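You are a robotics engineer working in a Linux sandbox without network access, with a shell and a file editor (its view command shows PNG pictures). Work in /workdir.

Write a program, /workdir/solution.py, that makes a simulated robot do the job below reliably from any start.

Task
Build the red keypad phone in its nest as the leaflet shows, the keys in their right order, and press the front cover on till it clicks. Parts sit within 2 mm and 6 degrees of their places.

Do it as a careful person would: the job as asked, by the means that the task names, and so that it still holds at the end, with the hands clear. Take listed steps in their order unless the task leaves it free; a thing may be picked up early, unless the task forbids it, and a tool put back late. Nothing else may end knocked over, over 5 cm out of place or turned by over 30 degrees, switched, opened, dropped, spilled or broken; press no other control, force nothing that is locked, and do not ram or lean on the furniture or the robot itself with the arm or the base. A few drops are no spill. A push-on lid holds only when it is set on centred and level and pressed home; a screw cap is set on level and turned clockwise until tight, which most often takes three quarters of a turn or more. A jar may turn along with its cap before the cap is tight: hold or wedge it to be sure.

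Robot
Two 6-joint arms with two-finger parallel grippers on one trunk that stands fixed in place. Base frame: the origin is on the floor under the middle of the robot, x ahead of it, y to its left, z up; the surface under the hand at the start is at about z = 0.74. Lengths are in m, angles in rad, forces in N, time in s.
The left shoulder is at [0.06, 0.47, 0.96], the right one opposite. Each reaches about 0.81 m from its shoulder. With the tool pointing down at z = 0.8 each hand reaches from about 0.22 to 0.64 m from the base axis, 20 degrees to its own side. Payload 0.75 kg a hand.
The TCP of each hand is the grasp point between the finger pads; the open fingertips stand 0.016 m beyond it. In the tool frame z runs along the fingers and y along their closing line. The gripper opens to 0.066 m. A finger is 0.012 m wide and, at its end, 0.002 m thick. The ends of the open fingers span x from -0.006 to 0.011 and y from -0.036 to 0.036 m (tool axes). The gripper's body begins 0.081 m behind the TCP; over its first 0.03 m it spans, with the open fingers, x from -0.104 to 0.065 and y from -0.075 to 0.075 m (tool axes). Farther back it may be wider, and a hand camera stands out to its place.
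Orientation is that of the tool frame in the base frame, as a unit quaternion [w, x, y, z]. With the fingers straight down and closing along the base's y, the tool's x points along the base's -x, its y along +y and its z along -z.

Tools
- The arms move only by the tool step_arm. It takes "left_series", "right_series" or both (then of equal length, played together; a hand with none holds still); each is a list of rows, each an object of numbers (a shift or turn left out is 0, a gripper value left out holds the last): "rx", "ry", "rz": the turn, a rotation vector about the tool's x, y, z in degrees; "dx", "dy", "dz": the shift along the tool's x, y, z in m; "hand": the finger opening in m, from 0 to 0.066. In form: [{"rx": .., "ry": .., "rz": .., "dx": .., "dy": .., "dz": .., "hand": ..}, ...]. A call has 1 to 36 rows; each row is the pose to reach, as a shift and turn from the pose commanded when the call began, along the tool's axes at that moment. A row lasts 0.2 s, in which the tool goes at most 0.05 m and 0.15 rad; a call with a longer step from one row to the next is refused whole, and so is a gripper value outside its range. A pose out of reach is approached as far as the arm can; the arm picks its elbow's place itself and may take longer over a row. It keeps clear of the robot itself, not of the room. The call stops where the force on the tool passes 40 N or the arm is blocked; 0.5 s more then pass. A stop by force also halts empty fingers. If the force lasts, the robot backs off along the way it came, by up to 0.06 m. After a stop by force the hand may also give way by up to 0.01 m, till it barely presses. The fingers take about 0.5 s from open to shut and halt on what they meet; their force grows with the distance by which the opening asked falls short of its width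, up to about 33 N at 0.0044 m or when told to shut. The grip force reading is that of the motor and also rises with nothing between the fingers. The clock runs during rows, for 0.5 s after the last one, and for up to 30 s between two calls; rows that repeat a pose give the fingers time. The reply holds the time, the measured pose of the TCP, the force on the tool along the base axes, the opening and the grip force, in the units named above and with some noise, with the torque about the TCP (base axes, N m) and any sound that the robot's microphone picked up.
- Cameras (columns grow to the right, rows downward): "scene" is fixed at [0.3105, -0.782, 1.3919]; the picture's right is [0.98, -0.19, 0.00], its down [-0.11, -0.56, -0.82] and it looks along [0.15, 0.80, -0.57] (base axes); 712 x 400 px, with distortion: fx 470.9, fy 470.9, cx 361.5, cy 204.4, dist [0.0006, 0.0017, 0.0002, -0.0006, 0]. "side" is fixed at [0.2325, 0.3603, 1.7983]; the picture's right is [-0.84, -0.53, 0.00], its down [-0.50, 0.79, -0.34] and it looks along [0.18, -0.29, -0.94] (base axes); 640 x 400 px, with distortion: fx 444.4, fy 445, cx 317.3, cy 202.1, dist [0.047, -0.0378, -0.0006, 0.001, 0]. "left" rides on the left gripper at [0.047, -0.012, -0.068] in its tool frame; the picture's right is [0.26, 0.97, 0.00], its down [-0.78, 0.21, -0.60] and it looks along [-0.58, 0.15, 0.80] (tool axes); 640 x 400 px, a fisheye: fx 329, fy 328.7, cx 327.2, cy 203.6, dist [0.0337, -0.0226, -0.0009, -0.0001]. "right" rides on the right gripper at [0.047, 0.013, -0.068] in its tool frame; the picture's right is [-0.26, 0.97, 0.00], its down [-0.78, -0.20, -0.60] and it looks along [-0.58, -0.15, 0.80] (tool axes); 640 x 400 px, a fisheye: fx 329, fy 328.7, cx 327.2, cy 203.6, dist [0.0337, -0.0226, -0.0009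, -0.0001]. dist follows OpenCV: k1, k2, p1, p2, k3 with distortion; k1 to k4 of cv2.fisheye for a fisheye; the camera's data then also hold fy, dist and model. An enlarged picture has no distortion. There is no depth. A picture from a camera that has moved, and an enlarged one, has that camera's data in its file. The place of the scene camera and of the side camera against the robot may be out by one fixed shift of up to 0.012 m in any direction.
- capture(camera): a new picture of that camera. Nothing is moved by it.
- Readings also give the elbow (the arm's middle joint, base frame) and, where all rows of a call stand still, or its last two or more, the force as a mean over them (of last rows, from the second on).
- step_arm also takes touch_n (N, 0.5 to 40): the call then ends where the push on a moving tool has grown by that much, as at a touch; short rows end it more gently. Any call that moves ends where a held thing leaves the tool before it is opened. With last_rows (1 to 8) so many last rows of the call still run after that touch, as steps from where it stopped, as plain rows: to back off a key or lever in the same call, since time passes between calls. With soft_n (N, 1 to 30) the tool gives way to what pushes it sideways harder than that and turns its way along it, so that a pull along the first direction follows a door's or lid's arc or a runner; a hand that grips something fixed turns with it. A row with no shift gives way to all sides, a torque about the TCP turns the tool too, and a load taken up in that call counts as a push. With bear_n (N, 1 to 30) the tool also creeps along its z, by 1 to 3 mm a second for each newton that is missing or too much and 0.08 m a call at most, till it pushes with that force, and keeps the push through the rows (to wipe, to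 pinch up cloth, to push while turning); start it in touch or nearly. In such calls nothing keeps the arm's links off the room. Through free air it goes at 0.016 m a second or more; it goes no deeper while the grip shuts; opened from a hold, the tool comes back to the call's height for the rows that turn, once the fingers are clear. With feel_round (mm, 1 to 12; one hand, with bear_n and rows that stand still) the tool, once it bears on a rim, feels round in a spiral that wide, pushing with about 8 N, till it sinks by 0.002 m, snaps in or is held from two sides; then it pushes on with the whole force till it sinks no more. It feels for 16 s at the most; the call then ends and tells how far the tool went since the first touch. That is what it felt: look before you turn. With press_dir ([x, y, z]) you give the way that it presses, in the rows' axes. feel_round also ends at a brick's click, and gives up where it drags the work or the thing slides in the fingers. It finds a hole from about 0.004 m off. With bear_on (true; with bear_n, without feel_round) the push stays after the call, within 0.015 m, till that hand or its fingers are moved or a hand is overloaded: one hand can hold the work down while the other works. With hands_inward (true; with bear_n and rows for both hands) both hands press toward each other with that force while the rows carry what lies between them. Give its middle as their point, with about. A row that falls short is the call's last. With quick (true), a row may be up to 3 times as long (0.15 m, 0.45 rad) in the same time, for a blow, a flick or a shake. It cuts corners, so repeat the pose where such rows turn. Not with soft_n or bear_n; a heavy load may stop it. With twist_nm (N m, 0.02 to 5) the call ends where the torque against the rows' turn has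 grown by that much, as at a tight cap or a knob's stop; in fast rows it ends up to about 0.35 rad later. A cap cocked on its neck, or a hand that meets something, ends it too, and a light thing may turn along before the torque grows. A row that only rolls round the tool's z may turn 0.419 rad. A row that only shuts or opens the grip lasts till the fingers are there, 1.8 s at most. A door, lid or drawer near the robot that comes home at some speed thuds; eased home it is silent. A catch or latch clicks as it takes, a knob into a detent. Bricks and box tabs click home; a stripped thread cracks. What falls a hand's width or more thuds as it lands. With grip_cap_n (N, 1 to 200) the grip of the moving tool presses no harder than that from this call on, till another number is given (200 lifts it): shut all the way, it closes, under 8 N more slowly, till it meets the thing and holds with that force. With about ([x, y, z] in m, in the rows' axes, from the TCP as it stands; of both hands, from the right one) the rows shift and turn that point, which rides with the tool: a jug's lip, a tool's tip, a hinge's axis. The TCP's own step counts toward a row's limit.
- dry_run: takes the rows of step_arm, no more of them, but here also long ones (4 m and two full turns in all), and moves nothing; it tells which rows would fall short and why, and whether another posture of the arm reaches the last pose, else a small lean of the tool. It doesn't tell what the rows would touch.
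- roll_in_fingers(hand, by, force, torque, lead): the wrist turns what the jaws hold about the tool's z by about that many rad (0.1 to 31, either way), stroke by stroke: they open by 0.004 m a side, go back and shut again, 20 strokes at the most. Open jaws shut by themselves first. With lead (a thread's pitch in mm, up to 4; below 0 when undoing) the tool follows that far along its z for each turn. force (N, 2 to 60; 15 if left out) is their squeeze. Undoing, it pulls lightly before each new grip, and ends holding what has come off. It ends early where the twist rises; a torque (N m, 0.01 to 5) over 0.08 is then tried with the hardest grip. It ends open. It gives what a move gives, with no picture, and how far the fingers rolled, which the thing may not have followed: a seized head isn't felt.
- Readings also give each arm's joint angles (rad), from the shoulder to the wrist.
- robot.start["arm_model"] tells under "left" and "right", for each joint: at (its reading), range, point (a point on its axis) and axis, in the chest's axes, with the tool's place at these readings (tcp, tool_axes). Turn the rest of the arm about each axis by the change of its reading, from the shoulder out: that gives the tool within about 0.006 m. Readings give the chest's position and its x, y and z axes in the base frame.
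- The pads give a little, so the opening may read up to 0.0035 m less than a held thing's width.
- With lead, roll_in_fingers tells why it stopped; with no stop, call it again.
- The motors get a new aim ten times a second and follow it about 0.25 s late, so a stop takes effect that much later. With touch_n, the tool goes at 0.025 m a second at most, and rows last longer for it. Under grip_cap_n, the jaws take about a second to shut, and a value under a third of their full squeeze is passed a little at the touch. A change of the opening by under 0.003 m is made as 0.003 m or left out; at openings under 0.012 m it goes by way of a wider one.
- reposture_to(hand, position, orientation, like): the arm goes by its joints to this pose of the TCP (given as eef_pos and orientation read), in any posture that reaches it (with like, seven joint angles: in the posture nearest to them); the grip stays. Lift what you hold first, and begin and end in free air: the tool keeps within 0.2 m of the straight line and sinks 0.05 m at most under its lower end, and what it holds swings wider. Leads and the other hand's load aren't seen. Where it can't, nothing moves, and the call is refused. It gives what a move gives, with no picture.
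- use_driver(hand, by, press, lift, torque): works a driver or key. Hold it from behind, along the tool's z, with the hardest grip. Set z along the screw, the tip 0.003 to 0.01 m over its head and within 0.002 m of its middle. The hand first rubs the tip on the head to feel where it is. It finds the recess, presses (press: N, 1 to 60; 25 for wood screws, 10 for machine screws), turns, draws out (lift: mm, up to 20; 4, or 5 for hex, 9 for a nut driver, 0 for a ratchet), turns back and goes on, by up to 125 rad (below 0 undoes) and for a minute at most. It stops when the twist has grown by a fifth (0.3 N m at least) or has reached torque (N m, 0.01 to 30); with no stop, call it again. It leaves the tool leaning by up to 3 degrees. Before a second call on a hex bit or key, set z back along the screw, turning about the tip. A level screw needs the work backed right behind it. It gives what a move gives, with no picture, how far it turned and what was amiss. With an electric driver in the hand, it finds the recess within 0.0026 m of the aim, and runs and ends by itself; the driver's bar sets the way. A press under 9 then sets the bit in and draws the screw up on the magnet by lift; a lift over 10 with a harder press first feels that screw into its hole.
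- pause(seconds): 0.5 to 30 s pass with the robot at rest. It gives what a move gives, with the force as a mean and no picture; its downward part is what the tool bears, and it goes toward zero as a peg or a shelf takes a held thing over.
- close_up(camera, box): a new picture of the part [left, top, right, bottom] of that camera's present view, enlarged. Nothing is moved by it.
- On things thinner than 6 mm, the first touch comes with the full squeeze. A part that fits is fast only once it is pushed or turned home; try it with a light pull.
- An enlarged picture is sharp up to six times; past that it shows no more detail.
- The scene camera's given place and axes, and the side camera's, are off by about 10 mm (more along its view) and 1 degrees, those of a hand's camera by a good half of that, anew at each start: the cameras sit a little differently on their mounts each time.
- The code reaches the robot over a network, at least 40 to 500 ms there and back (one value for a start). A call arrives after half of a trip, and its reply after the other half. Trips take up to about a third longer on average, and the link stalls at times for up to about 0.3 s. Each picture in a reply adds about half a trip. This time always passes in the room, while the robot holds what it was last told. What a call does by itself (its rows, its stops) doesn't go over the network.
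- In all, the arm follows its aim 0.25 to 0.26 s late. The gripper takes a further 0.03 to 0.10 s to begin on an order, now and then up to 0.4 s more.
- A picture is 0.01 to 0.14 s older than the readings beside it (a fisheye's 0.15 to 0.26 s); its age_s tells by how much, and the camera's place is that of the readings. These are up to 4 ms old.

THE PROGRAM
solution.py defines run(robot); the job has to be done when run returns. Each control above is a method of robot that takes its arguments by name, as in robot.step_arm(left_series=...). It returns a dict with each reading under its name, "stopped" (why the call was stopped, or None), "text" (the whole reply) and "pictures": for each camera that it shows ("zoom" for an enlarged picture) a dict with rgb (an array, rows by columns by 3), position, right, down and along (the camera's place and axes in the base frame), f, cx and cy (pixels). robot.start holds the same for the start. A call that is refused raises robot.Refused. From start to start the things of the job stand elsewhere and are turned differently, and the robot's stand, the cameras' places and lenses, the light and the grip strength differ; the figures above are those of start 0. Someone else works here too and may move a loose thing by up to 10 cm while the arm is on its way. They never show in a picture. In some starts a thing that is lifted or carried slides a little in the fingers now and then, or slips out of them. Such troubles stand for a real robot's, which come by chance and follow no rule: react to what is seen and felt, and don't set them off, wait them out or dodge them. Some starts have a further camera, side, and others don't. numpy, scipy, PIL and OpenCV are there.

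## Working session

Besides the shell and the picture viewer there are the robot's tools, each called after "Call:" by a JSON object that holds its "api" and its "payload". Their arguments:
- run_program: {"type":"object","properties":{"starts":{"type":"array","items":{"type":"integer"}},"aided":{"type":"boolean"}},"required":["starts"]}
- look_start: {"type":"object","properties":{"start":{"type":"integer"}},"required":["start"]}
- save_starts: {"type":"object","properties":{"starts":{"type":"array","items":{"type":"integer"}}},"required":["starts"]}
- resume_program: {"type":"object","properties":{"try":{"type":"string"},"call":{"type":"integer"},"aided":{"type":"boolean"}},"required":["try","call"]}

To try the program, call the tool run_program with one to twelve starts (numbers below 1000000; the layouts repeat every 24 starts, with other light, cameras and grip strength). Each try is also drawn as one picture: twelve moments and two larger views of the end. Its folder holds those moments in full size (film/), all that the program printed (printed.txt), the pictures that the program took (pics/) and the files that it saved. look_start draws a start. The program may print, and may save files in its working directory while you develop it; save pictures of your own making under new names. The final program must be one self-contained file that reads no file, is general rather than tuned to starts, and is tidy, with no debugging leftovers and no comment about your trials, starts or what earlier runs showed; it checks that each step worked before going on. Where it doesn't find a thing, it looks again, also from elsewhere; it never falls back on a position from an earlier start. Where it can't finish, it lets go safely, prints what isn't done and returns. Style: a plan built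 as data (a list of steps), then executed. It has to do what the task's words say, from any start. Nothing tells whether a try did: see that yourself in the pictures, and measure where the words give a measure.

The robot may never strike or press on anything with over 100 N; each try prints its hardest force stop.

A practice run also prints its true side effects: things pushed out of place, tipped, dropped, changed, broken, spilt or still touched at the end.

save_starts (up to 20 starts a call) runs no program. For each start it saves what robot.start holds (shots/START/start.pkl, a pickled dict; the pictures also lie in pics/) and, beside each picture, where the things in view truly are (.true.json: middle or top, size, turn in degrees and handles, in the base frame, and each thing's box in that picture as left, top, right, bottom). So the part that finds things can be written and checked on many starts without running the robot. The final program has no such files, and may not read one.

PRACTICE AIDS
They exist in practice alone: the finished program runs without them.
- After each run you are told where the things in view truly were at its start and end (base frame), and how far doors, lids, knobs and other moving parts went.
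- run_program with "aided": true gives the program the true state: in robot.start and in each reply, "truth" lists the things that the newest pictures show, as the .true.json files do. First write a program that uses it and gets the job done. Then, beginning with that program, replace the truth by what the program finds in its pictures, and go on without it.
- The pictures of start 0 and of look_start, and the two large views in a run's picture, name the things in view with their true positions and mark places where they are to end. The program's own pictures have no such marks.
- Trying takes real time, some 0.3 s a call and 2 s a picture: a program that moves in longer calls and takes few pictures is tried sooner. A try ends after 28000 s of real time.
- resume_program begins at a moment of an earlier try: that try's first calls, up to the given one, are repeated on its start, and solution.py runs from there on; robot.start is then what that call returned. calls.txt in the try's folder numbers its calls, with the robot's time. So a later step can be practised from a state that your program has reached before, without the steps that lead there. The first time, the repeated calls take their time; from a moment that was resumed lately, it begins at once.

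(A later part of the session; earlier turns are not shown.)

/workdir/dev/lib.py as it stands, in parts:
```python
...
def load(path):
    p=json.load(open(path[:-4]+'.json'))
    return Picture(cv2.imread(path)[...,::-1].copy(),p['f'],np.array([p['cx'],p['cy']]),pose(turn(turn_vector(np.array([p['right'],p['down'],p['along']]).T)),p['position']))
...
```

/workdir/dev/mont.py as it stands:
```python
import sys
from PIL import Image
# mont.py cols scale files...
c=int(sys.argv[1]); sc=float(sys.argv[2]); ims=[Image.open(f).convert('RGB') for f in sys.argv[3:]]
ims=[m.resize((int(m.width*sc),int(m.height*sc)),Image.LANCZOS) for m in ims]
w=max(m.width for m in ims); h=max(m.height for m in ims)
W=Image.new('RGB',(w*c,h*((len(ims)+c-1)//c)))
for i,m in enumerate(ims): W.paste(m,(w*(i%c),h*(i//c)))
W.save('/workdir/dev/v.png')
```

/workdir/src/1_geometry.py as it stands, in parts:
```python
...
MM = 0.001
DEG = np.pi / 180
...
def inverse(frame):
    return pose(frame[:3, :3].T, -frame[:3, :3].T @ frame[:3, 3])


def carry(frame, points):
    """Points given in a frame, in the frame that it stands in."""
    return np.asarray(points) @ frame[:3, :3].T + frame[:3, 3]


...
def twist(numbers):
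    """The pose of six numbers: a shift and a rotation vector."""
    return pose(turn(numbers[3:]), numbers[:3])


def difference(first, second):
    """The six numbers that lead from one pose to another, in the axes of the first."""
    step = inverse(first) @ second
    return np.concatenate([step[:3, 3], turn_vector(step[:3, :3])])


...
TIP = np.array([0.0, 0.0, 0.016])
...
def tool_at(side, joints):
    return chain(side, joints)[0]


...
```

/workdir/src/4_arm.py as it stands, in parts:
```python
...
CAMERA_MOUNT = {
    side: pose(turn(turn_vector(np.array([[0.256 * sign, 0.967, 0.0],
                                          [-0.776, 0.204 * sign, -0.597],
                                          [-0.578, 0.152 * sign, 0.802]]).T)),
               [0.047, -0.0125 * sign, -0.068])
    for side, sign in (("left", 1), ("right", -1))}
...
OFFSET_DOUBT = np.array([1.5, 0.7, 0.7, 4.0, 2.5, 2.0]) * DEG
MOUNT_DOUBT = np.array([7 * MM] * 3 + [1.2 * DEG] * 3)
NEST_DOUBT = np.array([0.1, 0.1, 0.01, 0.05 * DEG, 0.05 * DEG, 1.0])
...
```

```bash
cd /workdir; cat src/4_arm.py src/6_job.py dev/hook.py dev/x3.py dev/lib.py dev/build.sh
```

```text
# ---------------------------------------------------------------- free space

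FLOOR_PLAN = (np.array([0.1, -0.75]), np.array([1.0, 0.75]))
PLAN_CELL = 1 * MM
RACK_HEIGHT = 0.011
CLUTTER_HEIGHT = 0.03
LEAFLET_SLOPE = 2.6


class Terrain:
    """Heights over a grid that lies in the x-y plane of a frame."""

    def __init__(self, frame, low, cell, heights):
        self.to_local, self.low, self.cell, self.heights = inverse(frame), low, cell, heights

    def gaps(self, points):
        local = carry(self.to_local, points)
        index = np.clip((local[..., :2] - self.low) / self.cell, 0, np.array(self.heights.shape) - 1).astype(int)
        return local[..., 2] - self.heights[index[..., 0], index[..., 1]]


def round_kernel(diameter):
    return cv2.getStructuringElement(cv2.MORPH_ELLIPSE, (int(diameter) | 1,) * 2)


class Table:
    """Where the pictures have shown bare mat, and what stands in the hands' way."""

    def __init__(self, height):
        self.height = height
        size = tuple(np.round((FLOOR_PLAN[1] - FLOOR_PLAN[0]) / PLAN_CELL).astype(int))
        self.bare = np.zeros(size, bool)
        self.age = np.full(size, -1, np.int16)
        self.epoch = 0
        self.tall = np.zeros(size, np.float32)
        self.terrain = None

    def on_plan(self, picture, image):
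        """An image of the picture's size, laid on the table's grid."""
        seen = inverse(picture.camera) @ pose(None, [*(FLOOR_PLAN[0] + PLAN_CELL / 2), self.height])
        lens = np.array([[picture.focal, 0, picture.centre[0]], [0, picture.focal, picture.centre[1]], [0, 0, 1]])
        return cv2.warpPerspective(image, lens @ (seen[:3, [1, 0, 3]] * (PLAN_CELL, PLAN_CELL, 1)), self.bare.shape[::-1],
                                   flags=cv2.INTER_NEAREST | cv2.WARP_INVERSE_MAP)

    def note(self, picture, steepest=50 * DEG):
        """Bare mat in any picture counts, unless something has been moved since."""
        rows, columns = np.mgrid[:picture.size[1], :picture.size[0]]
        rays = np.dstack([columns - picture.centre[0], rows - picture.centre[1], np.full(rows.shape, picture.focal)])
        steep = rays @ -picture.camera[2, :3] > np.cos(steepest) * np.linalg.norm(rays, axis=2)
        marks = self.on_plan(picture, np.uint8((1 + (hues_in(picture) == MAT)) * (steep & ~hidden_in(picture))))
        marks[self.depths(picture) <= 0] = 0
        seen = marks > 0
        self.bare[seen] = ((marks == 2) | (self.bare & (self.age == self.epoch)))[seen]
        self.age[seen] = self.epoch
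        self.terrain = None

    def depths(self, picture):
        along = picture.camera[:3, 2]
        x, y = (FLOOR_PLAN[0][k] + np.arange(self.bare.shape[k], dtype=np.float32) * PLAN_CELL for k in (0, 1))
        return along[0] * x[:, None] + along[1] * y + float(along[2] * self.height - along @ picture.camera[:3, 3])

    def find_leaflet(self, nest):
        """Whatever covers a wide area beyond the nest's middle is taken to rise steeply from its near edge."""
        covered = np.uint8(~self.bare & (self.age >= 0))[::4, ::4].copy()
        outline = (carry(nest, NEST.corners[[0, 2, 6, 4]] * 1.25)[:, :2] - FLOOR_PLAN[0]) / PLAN_CELL / 4
        cv2.fillConvexPoly(covered, np.int32(outline[:, ::-1]), 0)
        covered[:int((nest[0, 3] - FLOOR_PLAN[0][0]) / PLAN_CELL / 4)] = 0
        wide = cv2.morphologyEx(covered, cv2.MORPH_OPEN, np.ones((13, 41), np.uint8))
        behind = np.cumsum(np.maximum.accumulate(cv2.dilate(wide, np.ones((3, 9), np.uint8)), axis=0), axis=0)
        heights = np.float32(behind * 4 * PLAN_CELL * LEAFLET_SLOPE)
        self.tall = cv2.resize(heights, self.bare.shape[::-1], interpolation=cv2.INTER_NEAREST)
        self.terrain = None

    def gaps(self, points):
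        """How far points are above anything that may lie or stand on the table."""
        if self.terrain is None:
            things = cv2.dilate(np.uint8(~self.bare), np.ones((21, 21), np.uint8))
            self.terrain = Terrain(pose(None, UP * self.height), FLOOR_PLAN[0], PLAN_CELL,
                                   np.maximum(things * np.float32(CLUTTER_HEIGHT), self.tall))
        return self.terrain.gaps(points)


def box_points(x, y, z):
    """Points on the edges of a box."""
    grid = np.array(list(itertools.product(range(4), repeat=3)))
    grid = grid[np.isin(grid, (0, 3)).sum(axis=1) >= 2]
    low, high = np.array([x, y, z]).T
    return low + (high - low) * grid / 3


def finger_points(opening, backs):
    """Points round the fingers, in rings so many mm behind their tips."""
    rings = [np.column_stack([finger_section(back, side, opening) * MM, np.full(4, TIP[2] - back * MM)])
             for back in backs for side in (1, -1)]
    return np.vstack([ring + (np.roll(ring, -1, 0) - ring) * share for ring in rings for share in (0, 0.25, 0.5, 0.75)])


PALM = np.vstack([box_points((-0.104, 0.03), (-0.035, 0.035), (-0.15, -0.081)),
                  box_points((-0.03, 0.03), (-0.075, 0.075), (-0.11, -0.081)),
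                  box_points((0.035, 0.068), (-0.035, 0.035), (-0.11, -0.064)),
                  box_points((-0.03, 0.03), (-0.04, 0.04), (-0.22, -0.15))])
OPEN_HAND = np.vstack([PALM, finger_points(0.066, (0, 30))[np.arange(64) % 16 < 4], [TIP]])


# ---------------------------------------------------------------- the arms

CAMERA_MOUNT = {
    side: pose(turn(turn_vector(np.array([[0.256 * sign, 0.967, 0.0],
                                          [-0.776, 0.204 * sign, -0.597],
                                          [-0.578, 0.152 * sign, 0.802]]).T)),
               [0.047, -0.0125 * sign, -0.068])
    for side, sign in (("left", 1), ("right", -1))}
WIDE_OPEN = 0.066
JOINT_SIGNS = {"left": np.array([-1.0, 1, 1, -1, 1, -1]), "right": np.ones(6)}
JOINT_EFFORT = np.array([2.0, 2.0, 1.5, 0.7, 1.0, 0.5])

# A joint sticks while its command is within a band about the point where it just bears its
# load, and creeps toward that point meanwhile.
STICK_FORWARD = np.array([0.17, 0.75, 0.55, 0.2, 0.2, 0.2]) * DEG
STICK_BACK = np.array([0.17, 1.1, 0.6, 0.2, 0.2, 0.2]) * DEG
CREEP_GAIN = np.array([2.0, 6.0, 2.5, 1.0, 1.0, 1.0])
SAG_PER_METRE = np.array([0.0, 2.2, 0.8, 0.0, 0.0, 0.0]) * DEG


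class Arm:
    """One arm with its camera: its calibration, its commands and its last reading."""

    def __init__(self, robot, side, table):
        self.robot, self.side, self.table = robot, side, table
        self.lens = robot.start["pictures"][side]
        self.offsets = np.zeros(6)
        self.mount = CAMERA_MOUNT[side]
        self.load = np.zeros((0, 3))
        self.take(robot.start)
        self.lose_aim()

    def take(self, reply):
        self.reply = reply
        read = pose(from_quaternion(reply[self.side + "_orientation"]), reply[self.side + "_eef_pos"])
        self.read_joints = joints_at(self.side, read)
        self.opening = reply[self.side + "_opening"]

    def lose_aim(self):
        """Guess the command from the reading, till the next absolute move sets it."""
        self.aim = self.read_joints - self.sag(self.read_joints)
        self.aim_known = False

    @property
    def joints(self):
        return self.read_joints + self.offsets

    @property
    def tool(self):
        return tool_at(self.side, self.joints)

    def solve(self, tool, slack=0.0):
        """The joints for a tool pose, or None where it is out of reach."""
        joints = joints_at(self.side, tool)
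        return joints if in_range(joints, slack) and in_range(joints - self.offsets) else None

    def sag(self, joints):
        tool, _, points = chain(self.side, joints)
        middle = (points[3] + tool[:3, 3]) / 2
        return SAG_PER_METRE * np.linalg.norm((middle - points)[:, :2], axis=1)

    def aim_for(self, joints, before=None):
        """The command at which the arm rests with these true joint angles, coming from those before."""
        aim = joints - self.offsets - self.sag(joints)
        if before is not None:
            aim += np.clip(2 * (joints - before), -0.7 * STICK_BACK, 0.7 * STICK_FORWARD)
        return aim

    def play(self, aims, opening=None, **options):
        """Run commands, one a row. False if the robot stopped short."""
        for first in range(0, len(aims), 30):
            batch = aims[first:first + 30]
            start = tool_at(self.side, self.aim)
            rows = []
            for aim in batch:
                step = difference(start, tool_at(self.side, aim)) / [1, 1, 1, DEG, DEG, DEG]
                rows.append(dict(zip(("dx", "dy", "dz", "rx", "ry", "rz"), step.round(6).tolist())))
                if opening is not None:
                    rows[-1]["hand"] = float(np.clip(opening, 0, WIDE_OPEN))
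            self.take(self.robot.step_arm(**{self.side + "_series": rows}, **options))
            self.aim = batch[-1]
            if self.reply["stopped"] or any("out of reach" in key for key in self.reply):
                self.lose_aim()
                return False
        return True

    def rows_to(self, aims, pace=1.0):
        """The way through these commands, cut into rows that the robot accepts."""
        rows, last = [], self.aim
        for aim in aims:
            count = 1
            while True:
                part = [last + (aim - last) * (i + 1) / count for i in range(count)]
                tools = [tool_at(self.side, joints) for joints in [last] + part]
                steps = np.array([difference(a, b) for a, b in zip(tools, tools[1:])])
                size = max(np.linalg.norm(steps[:, :3], axis=1).max() / 0.04,
                           np.linalg.norm(steps[:, 3:], axis=1).max() / 0.14,
                           np.abs(aim - last).max() / count / 0.18) / pace
                if size <= 1:
                    break
                count = max(count + 1, int(count * size))
            rows, last = rows + part, aim
        return rows

    def fix_aim(self):
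        """Repeat the command as an absolute move, after which it is known exactly."""
        tool = tool_at(self.side, self.aim)
        like = np.insert(self.aim * JOINT_SIGNS[self.side], 2, 0.0)
        self.take(self.robot.reposture_to(hand=self.side, position=tool[:3, 3].tolist(),
                                          orientation=to_quaternion(tool[:3, :3]), like=like.tolist()))
        self.aim_known = True

    def clearance(self, joints):
        """The least gap under the hand and its load."""
        return self.table.gaps(carry(tool_at(self.side, joints), np.vstack([OPEN_HAND, self.load]))).min()

    def raised(self, joints, height):
        """A posture with the tool higher by so much, drawn back as far as the reach demands."""
        tool = tool_at(self.side, joints)
        inward = unit((SHOULDER[self.side] - tool[:3, 3]) * (1, 1, 0))
        for back in np.arange(0.2, 1.5, 0.3) * height:
            lifted = self.solve(shifted(tool, UP * height + inward * back))
            if lifted is not None:
                return lifted
        return joints - np.array([0, 2 * height, 0, 0, 0, 0])

    def route(self, goal):
        """Postures that lead to the goal with the most room that there is to be had."""
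        start, best = self.joints, None
        enough = min(0.02, self.clearance(start), self.clearance(goal)) - 0.002
        for height in (0.0, 0.03, 0.06, 0.1, 0.16, 0.24):
            way = [self.raised(start, height), self.raised(goal, height), goal] if height else [goal]
            room = min(self.clearance(a + (b - a) * share) for a, b in zip([start] + way, way)
                       for share in np.linspace(0, 1, 3 + int(np.abs(b - a).max() / 0.06)))
            if room >= enough:
                return way
            if best is None or room > best[0]:
                best = room, way
        if best[0] < min(enough, 0) - 0.02:
            raise Trouble("no free way for the %s hand" % self.side)
        return best[1]

    def go(self, goal, opening=None):
        """Move through free air to a posture."""
        way = self.route(goal)
        aims = [self.aim_for(joints, before) for joints, before in zip(way, [self.joints] + way)]
        if not self.play(self.rows_to(aims, 0.6 if len(self.load) else 1.0), opening):
            raise Trouble("the %s arm stopped on its way: %s" % (self.side, self.reply["stopped"]))
        if not self.aim_known:
            self.fix_aim()

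    def slide(self, goal, pace=0.25):
        """Move the tool in a straight line to a pose. False if the robot stopped short."""
        start = self.tool
        step = difference(start, goal)
        count = 1 + int(np.linalg.norm(step[:3]) / 0.015)
        way = [joints_at(self.side, start @ twist(step * (i + 1) / count)) for i in range(count)]
        return self.play(self.rows_to([self.aim_for(joints, self.joints) for joints in way], pace))

    def miss(self, goal, point):
        """How far a point that rides with the tool, and the tool's turn, are from the goal's."""
        tool = self.tool
        return np.concatenate([carry(goal, point) - carry(tool, point), turn_vector(goal[:3, :3] @ tool[:3, :3].T)])

    def settle(self, goal, point, sideways, upward, tries=25):
        """Correct the command till the point is that near its goal. Returns the remaining miss."""
        joints = joints_at(self.side, goal)
        weights, ease = np.array([1, 1, 1, 0.03, 0.03, 0.03]), np.array([1, 0.5, 1, 0.7, 0.7, 1])
        slopes = weights[:, None] * jacobian(self.side, joints, carry(goal, point)) * ease
        solver = ease[:, None] * np.linalg.solve(slopes.T @ slopes + 1e-5 * np.eye(6), slopes.T) * weights
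        learnt = np.zeros(6)
        for done in range(tries):
            miss = self.miss(goal, point)
            slack = 1 + 1.5 * (done / tries) ** 2
            if (np.linalg.norm(miss[:2]) < sideways * slack and abs(miss[2]) < upward * slack
                    and np.linalg.norm(miss[3:]) < DEG * slack):
                break
            step = solver @ (miss * (1, 1, 1, 0.5, 0.5, 0.5))
            push = np.clip(CREEP_GAIN * step, -0.8 * STICK_BACK, 0.7 * STICK_FORWARD)
            if not self.play(self.rows_to([self.aim_for(joints) + push + learnt])):
                raise Trouble("the %s arm stopped: %s" % (self.side, self.reply["stopped"]))
            learnt = np.clip(learnt + np.clip(0.7 * step, -0.1 * DEG, 0.1 * DEG), -DEG, DEG)
        return self.miss(goal, point)

    def grip(self, opening, **options):
        """Work the fingers and leave the arm's command as it is."""
        self.play([self.aim] * 2, opening, **options)

    def photo(self, point=None, radius=0.0):
        """An enlarged picture of a ball about a point, or of the whole view."""
        self.take(self.robot.pause(seconds=0.5))
        tool, (height, width) = self.tool, self.lens["rgb"].shape[:2]
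        camera, box = tool @ self.mount, np.array([0.5 * width - 0.55 * height, 0, 0.5 * width + 0.55 * height, height])
        if point is not None:
            seen = carry(inverse(camera), point)
            aside = np.hypot(seen[0], seen[1]) + 1e-9
            centre = self.lens["f"] * np.arctan2(aside, seen[2]) * seen[:2] / aside + (self.lens["cx"], self.lens["cy"])
            half = np.clip(self.lens["f"] * np.arctan(radius / np.linalg.norm(seen)), 40, height / 2)
            centre = np.clip(centre, half, (width - half, height - half))
            box = np.concatenate([centre - half, centre + half])
        shot = self.robot.close_up(camera=self.side, box=[int(edge) for edge in box])["pictures"]["zoom"]
        picture = Picture(np.asarray(shot["rgb"], np.uint8), shot["f"], np.array([shot["cx"], shot["cy"]]), camera,
                          [(fingers_shape(self.opening, 0, 65, 0.5), tool)])
        picture.read_joints, picture.opening = self.read_joints, self.opening
        return picture

    def viewpoint(self, point, distance, toward=UP, spin=None):
        """A posture whose camera sees a point from about this direction, above the fingers."""
        postures, present = [], self.joints
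        to_tool = inverse(self.mount)
        for slant, bearing in [(0, 0)] + list(itertools.product((15, 30, 45), range(0, 360, 45))):
            aside = about_z(bearing * DEG) @ about_y(slant * DEG)
            off = np.arccos(np.clip(aside[:, 2] @ unit(toward), -1, 1))
            for roll, farther in itertools.product(np.arange(0, 360, 20) * DEG, (1.0, 1.3)):
                camera = pose(aside @ about_z(roll) @ about_x(np.pi - 14 * DEG), point + aside[:, 2] * distance * farther)
                joints = self.solve(camera @ to_tool, 0.08)
                if joints is not None:
                    cost = 4 * off + 3 * (farther - 1) + 0.25 * JOINT_EFFORT @ np.abs(joints - present) + 0.3 * abs(joints[3])
                    postures.append((cost + (0 if spin is None else abs(joints[5] - spin)), len(postures), joints))
        for _, _, joints in sorted(postures):
            if self.clearance(joints) > 0.015:
                return joints
        raise Trouble("the %s camera cannot be brought to look there" % self.side)

    def look(self, point, distance, radius, toward=UP, spin=None):
        self.go(self.viewpoint(point, distance, toward, spin))
        return self.photo(point, radius)

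    def park(self):
        outward = 0.25 if self.side == "left" else -0.25
        self.go(np.array([outward, -0.55, 2.25, 0.0, 1.3, np.clip(self.joints[5], -1.5, 1.5)]))


# ---------------------------------------------------------------- calibration

OFFSET_DOUBT = np.array([1.5, 0.7, 0.7, 4.0, 2.5, 2.0]) * DEG
MOUNT_DOUBT = np.array([7 * MM] * 3 + [1.2 * DEG] * 3)
NEST_DOUBT = np.array([0.1, 0.1, 0.01, 0.05 * DEG, 0.05 * DEG, 1.0])


class Calibration:
    """The joints' offsets, the cameras' mounts and the nest's pose, from sights of the fingers and the nest."""

    def __init__(self, arms):
        self.arms, self.sights = arms, []
        self.numbers = np.zeros(12 * len(arms) + 6)
        self.doubt = np.concatenate([OFFSET_DOUBT, MOUNT_DOUBT] * len(arms) + [NEST_DOUBT])
        self.nest_guess, self.has_nest = np.eye(4), False

    def guess_nest(self, seen, height):
        self.nest_guess, self.has_nest = pose(about_z(yaw_of(seen)), [seen[0, 3], seen[1, 3], height]), True

    @property
    def nest(self):
        return self.nest_guess @ twist(self.numbers[-6:])

    def of_arm(self, arm, numbers):
        first = 12 * self.arms.index(arm)
        return numbers[first:first + 6], CAMERA_MOUNT[arm.side] @ twist(numbers[first + 6:first + 12])

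    def misses(self, numbers):
        result = [numbers / self.doubt]
        for arm, joints, seen, weight in self.sights:
            offsets, mount = self.of_arm(arm, numbers)
            thing = np.eye(4) if joints is None else (
                inverse(tool_at(arm.side, joints + offsets)) @ self.nest_guess @ twist(numbers[-6:]))
            result.append(weight @ difference(seen, inverse(mount) @ thing))
        return np.concatenate(result)

    def add(self, arm, picture, estimate, of_nest):
        seen = inverse(picture.camera) @ estimate.pose
        self.sights.append((arm, picture.read_joints if of_nest else None, seen,
                            np.linalg.cholesky(np.linalg.inv(estimate.covariance)).T))
        self.numbers = least_squares(self.misses, self.numbers, x_scale=self.doubt, loss="soft_l1", f_scale=2.5,
                                     max_nfev=12).x
        for each in self.arms:
            each.offsets, each.mount = self.of_arm(each, self.numbers)

    def add_fingers(self, arm):
        """Picture the fingers, half shut and open, to learn where the camera sits on the hand."""
        shifts = np.array(list(itertools.product((-0.016, -0.005, 0.005, 0.016), repeat=3)))
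        for opening in (0.028, WIDE_OPEN):
            arm.grip(opening)
            picture, tool = arm.photo(carry(arm.tool, TIP / 2), 0.05), arm.tool
            fingers, roots = fingers_shape(arm.opening, 0, 32), fingers_shape(arm.opening, 28, 65, 1.0)

            def fit_from(start, doubt, finest):
                picture.hiding = [(roots, start)]
                return fit(picture, fingers, Estimate(start, spread(0.01, 1.5 * DEG if finest > 1 else 0.1)), (),
                           spread(0.1 * MM, 0.3 * DEG), finest, Estimate(start, spread(doubt, 0)))

            best = max((fit_from(tool @ pose(None, shift), 0.006, 5) for shift in shifts), key=lambda e: e.score)
            best = fit_from(fit_from(best.pose, 2 * MM, 1).pose, 0.5 * MM, 1)
            if best.score < 0.55:
                return False
            self.add(arm, picture, best, of_nest=False)
            shifts = shifts[:1] * 0
        return True


# ---------------------------------------------------------------- the workplace

TABLE_HEIGHT = 0.74
OVERVIEWS = ((0.45, 0.1, 25), (0.45, 0.1, 55), (0.48, 0.22, 25), (0.42, 0.02, 35))
NEST_VIEWS = (((0, 0, 1), 2.2), ((-0.7, 0, 1), -0.8), ((0, 0.7, 1), 0.7), ((-0.5, 0.5, 1), -2.4),
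              ((-0.6, -0.3, 1), 0.8), ((0.3, 0.5, 1), 2.4), ((-0.9, 0.2, 1), 2.6))
SURVEY_X = (0.38, 0.53, 0.68)
SURVEY_Y = {"left": (0.5, 0.33, 0.16), "right": (-0.02, -0.19, -0.36)}


class Workplace:
    """The arms, the table and the nest, once they have been measured."""

    def __init__(self, robot):
        self.table = Table(TABLE_HEIGHT)
        self.arms = {side: Arm(robot, side, self.table) for side in ("right", "left")}
        self.calibration = Calibration(list(self.arms.values()))
        self.nest = None
        self.survey_pictures = []
        self.active = None

    def use(self, side):
        """The arm on this side, with the other one out of its way."""
        if self.active != side:
            self.arms["left" if side == "right" else "right"].park()
            self.active = side
        return self.arms[side]

    def sight_nest(self, arm, picture, known):
        guesses = [Estimate(self.calibration.nest, spread(0.004, 2 * DEG))] if known else []
        for attempt in range(2):
            seen = best_fit(picture, NEST, guesses) if guesses else None
            if seen and seen.score > 0.5:
                if not self.calibration.has_nest:
                    self.calibration.guess_nest(seen.pose, TABLE_HEIGHT)
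                self.calibration.add(arm, picture, seen, of_nest=True)
                return True
            guesses = search(picture, NEST, "top", TABLE_HEIGHT)
        return False

    def calibrate(self, side):
        arm, sign = self.use(side), 1 if side == "left" else -1
        fingers_seen = nest_seen = False
        for number, (x, y, lean) in enumerate(OVERVIEWS):
            if number >= 2 and fingers_seen and nest_seen:
                break
            arm.go(joints_at(side, tool_pose([x, y * sign, TABLE_HEIGHT + 0.24], np.pi, lean * DEG)), WIDE_OPEN)
            fingers_seen = fingers_seen or self.calibration.add_fingers(arm)
            picture = arm.photo()
            nest_seen |= self.sight_nest(arm, picture, nest_seen)
            picture.camera = arm.tool @ arm.mount
            self.table.note(picture)
        if not (fingers_seen and nest_seen):
            raise Trouble("the %s camera does not find the nest and its own fingers" % side)
        self.table.find_leaflet(self.calibration.nest)
        sights = 0
        for (x, y, z), spin in NEST_VIEWS:
            picture = arm.look(self.calibration.nest[:3, 3], 0.19, 0.1, (x, y * sign, z), spin * sign)
            sights += self.sight_nest(arm, picture, True)
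        if sights < 4:
            raise Trouble("the %s arm could not be calibrated" % side)
        self.nest = self.calibration.nest
        self.table.height = self.nest[2, 3]

    def survey(self):
        """Picture the whole working area from above."""
        self.table.epoch += 1
        self.survey_pictures = []
        for side in sorted(SURVEY_Y, key=lambda side: side != self.active):
            arm = self.use(side)
            for number, y in enumerate(SURVEY_Y[side]):
                for x in SURVEY_X[::(-1) ** number]:
                    picture = arm.look(np.array([x, y, self.table.height]), 0.22, 0.125)
                    self.table.note(picture)
                    self.survey_pictures.append(picture)
        self.table.find_leaflet(self.nest)


# ---- dev hooks
import pickle,os,time,traceback
np.set_printoptions(linewidth=200,suppress=True,precision=2)
META=[]; LOGF=open('log.txt','w')
def log(*a): print(*a,file=LOGF,flush=True)
def dump(name,x): pickle.dump(x,open(name,'wb'))
_photo=Arm.photo
def photo(self,*a,**k):
    p=_photo(self,*a,**k); p.number=len(META)
    META.append(dict(side=self.side,focal=p.focal,centre=p.centre,camera=p.camera,read=self.read_joints,opening=self.opening,tool=self.tool,time=self.reply['time'],epoch=self.table.epoch))
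    dump('meta.pkl',META); return p
Arm.photo=photo
_add=Calibration.add
def add(self,arm,picture,estimate,of_nest):
    pred=self.nest if of_nest else arm.tool; d=difference(pred,estimate.pose)
    _add(self,arm,picture,estimate,of_nest)
    log('cal',arm.side,picture.number,'nest' if of_nest else 'fing','%.2f'%estimate.score,d[:3]*1e3,d[3:]/DEG,'q',arm.read_joints)
    dump('cal.pkl',dict(sights=[(a.side,*r) for a,*r in self.sights],numbers=self.numbers,guess=self.nest_guess,nest=self.nest,arms={a.side:(a.offsets,a.mount) for a in self.arms}))
Calibration.add=add
def run(robot):
    w=Workplace(robot)
    for s in w.arms: w.calibrate(s)
    c=w.calibration; n=c.numbers
    for k in(0,12): log('off',n[k:k+6]/DEG,'mount',n[k+6:k+9]*1e3,n[k+9:k+12]/DEG)
    log('nest',c.nest[:3,3]*1e3,yaw_of(c.nest)/DEG,'res',np.sqrt((c.misses(n)[30:].reshape(-1,6)**2).mean(1)),time.process_time())
    w.survey(); dump('survey.pkl',[p.number for p in w.survey_pictures])
    cv2.imwrite('map.png',np.dstack([w.table.bare*255,(w.table.age>=0)*128,np.minimum(w.table.tall*2000,255)]).astype(np.uint8)[::-1,::-1])
    log(time.process_time())
import glob,sys,json,pickle,time,os
for f in sorted(glob.glob('/workdir/src/*.py')): exec(compile(open(f).read(),f,'exec'))
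np.set_printoptions(linewidth=200,suppress=True,precision=2)
def load(path):
    p=json.load(open(path[:-4]+'.json'))
    return Picture(cv2.imread(path)[...,::-1].copy(),p['f'],np.array([p['cx'],p['cy']]),pose(turn(turn_vector(np.array([p['right'],p['down'],p['along']]).T)),p['position']))
def draw(pic,scene,size=None):
    ids,lut,_=render(pic,scene); im=cv2.resize(np.uint8(pic.rgb),None,fx=2,fy=2,interpolation=cv2.INTER_CUBIC)
    e=(ids!=np.roll(ids,1,0))|(ids!=np.roll(ids,1,1))
    if size and size<600: e=e|np.roll(e,1,0)|np.roll(e,1,1)
    im[e]=(255,0,255)
    return im if size is None else cv2.resize(im,(size,size*im.shape[0]//im.shape[1]),interpolation=cv2.INTER_AREA)
def save(im,path='/workdir/dev/v.png'): cv2.imwrite(path,np.ascontiguousarray(np.uint8(im)[...,::-1]))
def sheet(ims,cols,labels=None):
    h=max(i.shape[0] for i in ims); w=max(i.shape[1] for i in ims); W=np.zeros(((len(ims)+cols-1)//cols*h,cols*w,3),np.uint8)
    for k,i in enumerate(ims):
        W[k//cols*h:k//cols*h+i.shape[0],k%cols*w:k%cols*w+i.shape[1]]=i
        if labels: 
            for c,t in(((0,0,0),3),((255,255,0),1)): cv2.putText(W,labels[k],(k%cols*w+3,k//cols*h+14),0,0.45,c,t)
    save(W)
TRUE={'red back shell':'back shell','white battery':'battery','ringer speaker':'speaker','vibration motor':'motor','motor':'motor','earpiece':'earpiece','keypad board':'board','key frame':'key frame','small display':'display','red front cover':'front cover','call key row':'call row','key row one to three':'row 123','key row four to six':'row 456','key row seven to nine':'row 789','star key row':'row *0#'}
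def pics(run):
    d='/workdir/runs/'+run; M=pickle.load(open(d+'/meta.pkl','rb')); F=sorted(glob.glob(d+'/pics/*_zoom.png'),key=lambda f:int(os.path.basename(f).split('_')[0]))
    def get(i):
        m=M[i]; p=Picture(cv2.imread(F[i])[...,::-1].copy(),m['focal'],m['centre'],m['camera'],[(fingers_shape(m['opening'],0,65,0.5),m['tool'])]); p.meta=m; p.number=i; return p
    return get,M
#!/bin/bash
cat /workdir/src/*.py "$@" > /workdir/solution.py
```

```bash
cd /workdir; for s in 0 5 9 10 8; do echo == $s; cut -c1-150 runs/017_start$s/log.txt; done | head -80; python dev/mont.py 5 0.25 runs/017_start{0,5,9,10,8}/map.png
```

```text
== 0
cal right 0 fing 0.93 [ 16.2    2.97 -11.21] [ 0.1  -0.28 -0.44] q [ 0.88  0.44  1.28 -0.37  1.16 -2.16]
cal right 1 fing 0.87 [-0.1   0.03  0.17] [ 0.36 -0.29 -0.01] q [ 0.88  0.44  1.28 -0.36  1.16 -2.16]
cal right 2 nest 0.78 [ 0.   0.  -8.7] [ 0.53 -1.84  0.01] q [ 0.88  0.44  1.28 -0.36  1.16 -2.16]
cal right 3 nest 0.90 [-0.45  4.91  3.41] [0.32 0.51 0.22] q [ 1.02  0.37  1.65 -1.14  0.9  -1.49]
cal right 4 nest 0.79 [ 2.34 -1.48 -1.88] [ 0.25  0.02 -0.25] q [ 0.95  1.06  0.62 -0.38  0.94 -2.54]
cal right 5 nest 0.65 [1.69 6.18 3.03] [-0.11 -0.38 -0.36] q [ 1.03  1.11  0.56 -0.32  1.11  1.3 ]
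cal right 6 nest 0.60 [-2.75 -3.23  0.88] [ 0.08 -0.76 -0.67] q [ 0.72  1.03  0.77  0.23  0.95 -1.67]
cal right 7 nest 0.77 [ 1.22  1.12 -0.98] [ 0.27  0.15 -0.13] q [0.81 1.   0.76 0.23 0.84 2.23]
cal right 8 nest 0.70 [ 1.21 -0.58 -1.6 ] [0.97 0.59 0.36] q [ 1.1   1.03  0.86 -0.92  0.85 -2.38]
cal right 9 nest 0.65 [-1.34 -1.54  0.11] [ 0.8  -0.27 -0.59] q [ 0.81  1.03  0.72 -0.04  0.92 -2.14]
cal right 10 nest 0.72 [ 1.22  0.63 -0.74] [0.22 0.29 0.49] q [ 1.1   0.93  1.2  -1.3   0.58 -2.68]
cal left 11 fing 0.81 [-2.96 -3.06 -2.  ] [ 0.74 -1.01  0.92] q [-0.88  0.45  1.26  0.36  1.17  2.16]
cal left 12 fing 0.96 [-0.17  0.18  0.43] [ 0.36 -0.02  0.07] q [-0.89  0.45  1.26  0.37  1.17  2.16]
cal left 13 nest 0.82 [ 2.6  -3.3  -3.89] [-0.63 -1.01  2.4 ] q [-0.89  0.45  1.26  0.37  1.17  2.16]
cal left 14 nest 0.81 [3.49 4.74 0.7 ] [1.27 0.05 0.03] q [-1.02  0.37  1.65  1.1   0.89  1.43]
cal left 15 nest 0.83 [-1.27 -2.36  1.26] [ 0.3  -0.49 -0.13] q [-0.82  0.88  0.92  0.35  1.18  2.25]
cal left 16 nest 0.62 [1.71 7.3  2.72] [ -0.98  -0.13 179.91] q [-0.74  0.88  0.93  0.04  1.22 -0.69]
cal left 17 nest 0.65 [ 0.91 -1.99  0.6 ] [ 0.62  0.43 -0.09] q [-0.62  0.92  0.83 -0.1   1.3   1.34]
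cal left 18 nest 0.76 [-4.16  1.66 -0.22] [ 0.55 -0.54 -0.29] q [-0.69  0.64  1.48 -0.08  0.53 -2.28]
cal left 19 nest 0.70 [ 1.2  -1.33 -0.76] [0.46 0.18 0.14] q [-1.01  1.    0.89  0.74  1.35  0.81]
cal left 20 nest 0.54 [-1.46 -3.15  0.45] [0.58 0.29 0.02] q [-0.56  1.02  0.64 -0.22  1.37  2.53]
cal left 21 nest 0.79 [-1.49 -0.6   0.05] [ 0.29 -0.53 -0.17] q [-0.82  0.64  1.54  0.62  0.53  2.6 ]
off [-0.38 -0.47  0.35  1.37 -1.77 -0.58] mount [ 0.34  5.38 17.35] [0.47 0.24 0.46]
off [ 0.39 -0.11  0.11  0.1  -1.06  3.05] mount [ 3.1  -3.99 -2.01] [ 0.6   0.94 -0.03]
nest [541.03  79.33 740.28] -89.88094344585535 res [  8.64   8.3    1.21   0.65   1.05   2.52   2.62   0.54   2.27   2.16   1.85  10.01  10.47   1.74 
12.912251583
== 5
cal right 0 fing 0.93 [ 2.91  0.36 -2.37] [-0.4  -0.11 -0.17] q [ 0.88  0.44  1.27 -0.36  1.16 -2.16]
cal right 1 fing 0.96 [-0.33  0.05  0.62] [0.25 0.06 0.52] q [ 0.88  0.44  1.27 -0.36  1.16 -2.17]
cal right 2 nest 0.80 [0.   0.   3.28] [-2.01  3.11  0.05] q [ 0.88  0.44  1.27 -0.36  1.16 -2.17]
cal right 3 nest 0.89 [-1.3   5.41  3.13] [ 0.7   0.6  -0.17] q [ 1.02  0.36  1.65 -1.05  0.88 -1.47]
cal right 4 nest 0.69 [ 2.46 -1.03  0.51] [-0.74  0.28  0.18] q [ 1.01  0.98  1.01 -0.84  0.48 -1.89]
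cal right 5 nest 0.69 [2.76 4.77 1.98] [-0.31 -0.09 -0.26] q [ 1.03  1.06  0.79 -0.43  0.67  2.18]
cal right 6 nest 0.64 [-3.07 -2.56  0.24] [ 0.48 -0.43 -0.98] q [ 0.79  1.09  0.65  0.25  0.81 -1.85]
cal right 7 nest 0.59 [2.07 2.55 0.13] [-0.73 -0.02  0.32] q [0.76 1.08 0.75 0.63 0.75 1.27]
cal right 8 nest 0.67 [-1.88 -1.03 -0.15] [ 1.09 -0.23 -0.86] q [ 1.07  1.    1.06 -1.15  0.62 -0.82]
cal right 9 nest 0.69 [-0.75 -1.43 -0.78] [ 0.56  0.15 -0.37] q [ 0.84  1.07  0.67  0.1   0.76 -2.44]
cal right 10 nest 0.71 [ 0.01  1.19 -0.99] [0.59 0.24 0.3 ] q [ 1.16  1.07  0.66 -0.77  0.96 -2.45]
cal left 11 fing 0.95 [ 2.85 -4.28 -5.84] [ 0.68 -0.67  1.04] q [-0.88  0.45  1.26  0.36  1.17  2.16]
cal left 12 fing 0.98 [-0.18  0.15  0.15] [ 0.41 -0.48  0.5 ] q [-0.88  0.45  1.26  0.36  1.17  2.16]
cal left 13 nest 0.74 [-18.74  -8.78  -3.68] [0.14 0.59 1.13] q [-0.88  0.45  1.25  0.36  1.17  2.16]
cal left 14 nest 0.80 [2.39 7.85 1.5 ] [ 1.23 -0.82  0.11] q [-1.01  0.37  1.65  1.12  0.89  1.49]
cal left 15 nest 0.84 [-1.22 -1.63  1.58] [ 0.43 -0.34 -0.1 ] q [-0.75  0.74  1.19  0.38  1.03  2.31]
cal left 16 nest 0.66 [2.39 7.37 2.35] [ 0.25 -0.87 -0.31] q [-0.68  0.74  1.18  0.06  1.12 -0.6 ]
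cal left 17 nest 0.65 [ 2.77 -1.26  1.54] [-0.23  0.76 -0.34] q [-0.47  1.02  0.63 -0.25  1.6   0.9 ]
cal left 18 nest 0.73 [-2.81  0.34  0.02] [ 0.71 -0.51  0.1 ] q [-0.47  0.58  1.6  -0.56  0.57 -2.28]
cal left 19 nest 0.69 [ 1.29 -1.09 -0.86] [0.58 0.19 0.28] q [-0.96  0.82  1.22  0.81  1.22  0.77]
cal left 20 nest 0.56 [ 0.31 -2.93  1.32] [ 0.46  1.09 -0.07] q [-0.5   1.04  0.57 -0.14  1.53  2.28]
cal left 21 nest 0.76 [-1.22  0.73 -0.16] [ 0.36 -0.66 -0.07] q [-0.74  0.53  1.72  0.67  0.43  2.67]
off [ 0.55  0.36 -0.15 -3.33  0.14 -1.58] mount [-0.69 -0.52  1.54] [ 0.15  0.25 -0.29]
off [-0.32  0.4  -0.65 -0.5  -1.26  0.05] mount [ 3.56 -1.45  5.24] [ 0.39  0.49 -0.24]
nest [539.61 121.75 738.38] -90.2178024181831 res [8.95 8.78 1.94 0.71 1.06 2.32 2.33 3.06 1.64 1.84 2.33 8.26 8.42 1.42 2.08 1.86 2.36 2.11 1.29 1.41
13.101968351
== 9
cal right 0 fing 0.90 [ 2.11 -3.2   2.03] [-0.32 -0.9  -0.6 ] q [ 0.88  0.44  1.28 -0.36  1.16 -2.16]
cal right 1 fing 0.96 [-0.22 -0.08  0.48] [ 0.05 -0.19  0.23] q [ 0.88  0.44  1.28 -0.36  1.16 -2.16]
cal right 2 nest 0.80 [0.   0.   2.12] [-0.03  2.53  0.  ] q [ 0.88  0.44  1.28 -0.36  1.16 -2.16]
cal right 3 nest 0.85 [-6.22  2.97  4.71] [0.38 1.31 0.55] q [ 1.02  0.37  1.65 -1.09  0.86 -1.47]
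cal right 4 nest 0.77 [ 1.08 -1.89 -0.5 ] [ 0.32 -0.27 -0.27] q [ 0.94  0.94  0.91 -0.46  0.87 -2.06]
cal right 5 nest 0.65 [1.85 7.02 2.56] [ 0.14 -0.5  -0.41] q [0.84 1.09 0.53 0.01 1.23 1.11]
cal right 6 nest 0.71 [-1.88 -3.27  0.84] [ 0.58 -0.43 -0.52] q [ 0.77  0.97  0.82  0.    0.96 -1.81]
cal right 7 nest 0.76 [ 2.43  0.49 -0.43] [ 0.39  0.34 -0.08] q [0.79 0.8  1.25 0.13 0.47 2.67]
cal right 8 nest 0.67 [ 0.8  -0.12 -1.52] [ 1.09 -0.07  0.11] q [ 1.11  1.06  0.87 -0.97  1.05 -1.59]
cal right 9 nest 0.77 [-0.34 -1.55  0.21] [ 0.7  -0.27 -0.19] q [ 0.83  0.96  0.83 -0.13  0.92 -2.4 ]
cal right 10 nest 0.64 [ 1.93  0.47 -0.34] [0.46 0.14 0.26] q [ 1.    0.82  1.36 -1.03  0.48 -2.48]
cal left 11 fing 0.91 [ 6.8   4.65 -6.17] [ 0.54 -0.57  0.57] q [-0.88  0.44  1.28  0.36  1.16  2.16]
cal left 12 fing 0.98 [-0.26  0.16  0.69] [ 0.01 -0.04 -0.28] q [-0.88  0.44  1.28  0.36  1.16  2.16]
cal left 13 nest 0.81 [ -7.55 -13.59 -11.28] [-3.25 -1.45  0.81] q [-0.88  0.44  1.28  0.36  1.16  2.16]
cal left 14 nest 0.86 [1.24 4.84 1.27] [ 0.96 -0.33  0.04] q [-0.99  0.37  1.65  1.05  0.9   1.51]
cal left 15 nest 0.84 [-3.29 -2.4   0.32] [ 0.2  -1.02  0.06] q [-0.83  1.    0.67  0.2   1.21  2.69]
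cal left 16 nest 0.62 [2.06 5.23 2.3 ] [-0.46 -0.89 -0.23] q [-0.79  1.    0.67  0.01  1.37 -0.7 ]
cal left 17 nest 0.67 [ 2.21 -2.95  1.39] [0.03 0.92 0.38] q [-0.67  0.92  0.85 -0.08  1.15  1.64]
cal left 18 nest 0.79 [-2.4   0.55  0.03] [ 0.14 -1.   -0.06] q [-0.7   0.67  1.45 -0.31  0.45 -2.41]
cal left 19 nest 0.70 [ 0.39 -1.44 -1.53] [ 0.83 -0.16 -0.22] q [-1.06  0.97  0.99  0.9   1.17  1.35]
cal left 20 nest 0.64 [ 0.77 -1.56  0.06] [ 0.21 -0.03  0.2 ] q [-0.67  0.72  1.31 -0.13  0.64  2.33]
cal left 21 nest 0.66 [-0.84  0.02 -0.22] [ 0.27 -0.66 -0.25] q [-0.93  0.68  1.59  1.19  0.44  2.36]
off [ 0.12 -0.26  0.14 -0.87  0.76 -2.86] mount [ 3.23  1.91 -2.7 ] [ 0.79 -0.13  0.05]
off [-1.49  0.03  0.05  3.17 -1.61 -1.13] mount [-5.67 -0.33  5.97] [ 0.4   0.06 -0.06]
nest [534.77  24.41 740.43] -90.51365594564419 res [7.72 7.82 1.47 1.31 1.55 3.02 2.6  1.61 2.26 1.85 2.6  8.55 8.65 1.78 1.81 1.82 2.07 2.55 1.42 1.7
```

```bash
cd /workdir/dev; export OMP_NUM_THREADS=1 OPENBLAS_NUM_THREADS=1; cat > g1.py <<'E'
from lib import *
runs=['017_start0','017_start5','017_start9','017_start10','017_start8','016_start12']
for r in runs:
    C=pickle.load(open('../runs/%s/cal.pkl'%r,'rb'))
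    S=[s for s in C['sights'] if s[1] is not None]
    sides=['right','left']
    doubt=np.concatenate([OFFSET_DOUBT,MOUNT_DOUBT]*2+[NEST_DOUBT])
    def raw(n,s):
        k=12*sides.index(s[0]); mount=CAMERA_MOUNT[s[0]]@twist(n[k+6:k+12])
        return difference(s[2],inverse(mount)@inverse(tool_at(s[0],s[1]+n[k:k+6]))@C['guess']@twist(n[-6:]))
    S=[s for s in S if abs(raw(C['numbers'],s)[5])<0.5]
    f=lambda n:np.concatenate([n/doubt]+[s[3]@raw(n,s) for s in S])
    o=least_squares(f,C['numbers'],x_scale=doubt); n=o.x
    cov=np.linalg.inv(o.jac.T@o.jac)
    print(r,'nest',(C['guess']@twist(n[-6:]))[:3,3]*1e3,'rms',np.sqrt((f(n)[30:]**2).mean()).round(2),'mm',np.sqrt((np.array([raw(n,s) for s in S])**2).mean(0))/([MM]*3+[DEG]*3))
    for s in C['sights']:
        if s[1] is None:
            k=12*sides.index(s[0]); mount=CAMERA_MOUNT[s[0]]@twist(n[k+6:k+12]); G=mount@s[2]; d=difference(np.eye(4),G)
            print('   ',s[0],d[:3]*1e3,d[3:]/DEG,'tip',carry(G,TIP)*1e3,'off',n[k:k+6]/DEG,'sd',np.sqrt(np.diag(cov))[k+6:k+9]*1e3)
E
python g1.py
```

```text
017_start0 nest [539.7   78.32 741.28] rms 0.94 mm [0.22 0.3  0.55 0.2  0.23 0.1 ]
    right [ 4.27  0.45 -1.85] [-0.38 -0.38 -0.49] tip [ 4.16  0.55 14.15] off [-0.37 -0.46  0.39  1.45 -1.6  -0.13] sd [0.68 0.45 0.56]
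    right [ 4.15  0.5  -1.67] [-0.07 -0.24 -0.2 ] tip [ 4.09  0.52 14.33] off [-0.37 -0.46  0.39  1.45 -1.6  -0.13] sd [0.68 0.45 0.56]
    left [ 4.66  0.06 -1.9 ] [ 0.03 -0.57  1.53] tip [ 4.5   0.05 14.1 ] off [ 0.26 -0.   -0.04  0.08 -0.87  2.01] sd [1.02 0.35 0.4 ]
    left [ 4.46  0.2  -1.45] [ 0.23 -0.5   1.42] tip [ 4.32  0.13 14.55] off [ 0.26 -0.   -0.04  0.08 -0.87  2.01] sd [1.02 0.35 0.4 ]
017_start5 nest [539.94 123.68 740.39] rms 1.27 mm [0.5  0.37 0.86 0.2  0.27 0.08]
    right [ 4.6   0.01 -0.06] [-0.5  -0.46 -0.65] tip [ 4.47  0.15 15.93] off [ 0.62  0.32 -0.32 -3.32  0.11 -1.44] sd [0.92 0.43 0.53]
    right [4.26 0.08 0.56] [-0.19 -0.39 -0.08] tip [ 4.16  0.13 16.56] off [ 0.62  0.32 -0.32 -3.32  0.11 -1.44] sd [0.92 0.43 0.53]
    left [ 4.38  0.26 -1.74] [ 0.49 -0.58  0.89] tip [ 4.22  0.12 14.26] off [-0.16  0.3  -0.57 -0.51 -1.17 -0.09] sd [0.9  0.31 0.37]
    left [ 4.25  0.27 -1.44] [ 0.36 -0.5   0.51] tip [ 4.11  0.17 14.56] off [-0.16  0.3  -0.57 -0.51 -1.17 -0.09] sd [0.9  0.31 0.37]
017_start9 nest [534.32  24.72 742.32] rms 1.04 mm [0.28 0.28 0.6  0.25 0.24 0.11]
    right [ 4.63  0.26 -1.47] [-0.37 -0.5  -1.35] tip [ 4.49  0.36 14.53] off [ 0.17 -0.31  0.14 -0.83  0.84 -1.94] sd [0.94 0.37 0.51]
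    right [ 4.39  0.22 -0.97] [-0.17 -0.58 -0.97] tip [ 4.23  0.27 15.03] off [ 0.17 -0.31  0.14 -0.83  0.84 -1.94] sd [0.94 0.37 0.51]
    left [ 4.48 -0.15 -1.86] [ 0.59 -0.55  0.34] tip [ 4.32 -0.32 14.14] off [-1.5  -0.06  0.09  3.15 -1.52 -1.01] sd [0.87 0.34 0.45]
    left [ 4.2  -0.02 -1.14] [ 0.49 -0.54 -0.04] tip [ 4.05 -0.15 14.85] off [-1.5  -0.06  0.09  3.15 -1.52 -1.01] sd [0.87 0.34 0.45]
017_start10 nest [539.07  26.37 741.97] rms 0.85 mm [0.26 0.24 0.52 0.23 0.17 0.09]
    right [ 4.53  0.67 -1.7 ] [-0.03 -0.44 -0.63] tip [ 4.41  0.68 14.3 ] off [-0.58 -0.42  0.31  1.19 -0.68  0.74] sd [0.94 0.39 0.52]
    right [ 4.07  0.51 -0.73] [-0.   -0.67 -0.42] tip [ 3.88  0.51 15.27] off [-0.58 -0.42  0.31  1.19 -0.68  0.74] sd [0.94 0.39 0.52]
    left [ 4.99 -0.32 -2.76] [ 0.44 -0.55  0.1 ] tip [ 4.84 -0.44 13.24] off [-0.53 -0.   -0.17  1.03 -1.14  0.99] sd [0.99 0.33 0.44]
    left [ 4.5  -0.02 -1.84] [ 0.66 -0.48  0.02] tip [ 4.37 -0.21 14.15] off [-0.53 -0.   -0.17  1.03 -1.14  0.99] sd [0.99 0.33 0.44]
017_start8 nest [539.66  28.98 741.47] rms 0.82 mm [0.2  0.24 0.48 0.25 0.16 0.11]
    right [ 4.24  0.46 -1.67] [-0.37 -0.45 -1.19] tip [ 4.12  0.56 14.33] off [ 0.81  0.15 -0.45 -1.15 -1.06 -3.13] sd [0.88 0.38 0.5 ]
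    right [ 4.19  0.45 -1.59] [-0.21 -0.48 -0.91] tip [ 4.05  0.51 14.41] off [ 0.81  0.15 -0.45 -1.15 -1.06 -3.13] sd [0.88 0.38 0.5 ]
    left [ 4.23 -0.19 -1.24] [ 0.25 -0.43  0.81] tip [ 4.11 -0.26 14.76] off [-0.34 -0.32  0.48  1.64 -1.53 -1.51] sd [0.83 0.32 0.43]
    left [ 4.11 -0.19 -1.02] [ 0.19 -0.52  0.45] tip [ 3.97 -0.24 14.98] off [-0.34 -0.32  0.48  1.64 -1.53 -1.51] sd [0.83 0.32 0.43]
016_start12 nest [538.35  20.76 739.22] rms 0.97 mm [0.27 0.23 0.3  0.19 0.26 0.14]
    right [ 3.65  0.25 -0.09] [-0.3  -0.28 -1.41] tip [ 3.57  0.33 15.91] off [-1.58 -0.31  0.72  1.6   1.09 -2.27] sd [0.87 0.39 0.52]
    right [ 3.62  0.27 -0.07] [-0.14 -0.27 -0.97] tip [ 3.55  0.31 15.93] off [-1.58 -0.31  0.72  1.6   1.09 -2.27] sd [0.87 0.39 0.52]
    left [ 4.39 -0.44 -0.83] [ 0.03 -0.48  0.64] tip [ 4.25 -0.45 15.17] off [ 1.98 -0.06 -0.31 -6.65 -0.63 -0.75] sd [1.03 0.34 0.46]
    left [ 4.23 -0.39 -0.54] [ 0.1  -0.48  0.41] tip [ 4.09 -0.42 15.46] off [ 1.98 -0.06 -0.31 -6.65 -0.63 -0.75] sd [1.03 0.34 0.46]
```

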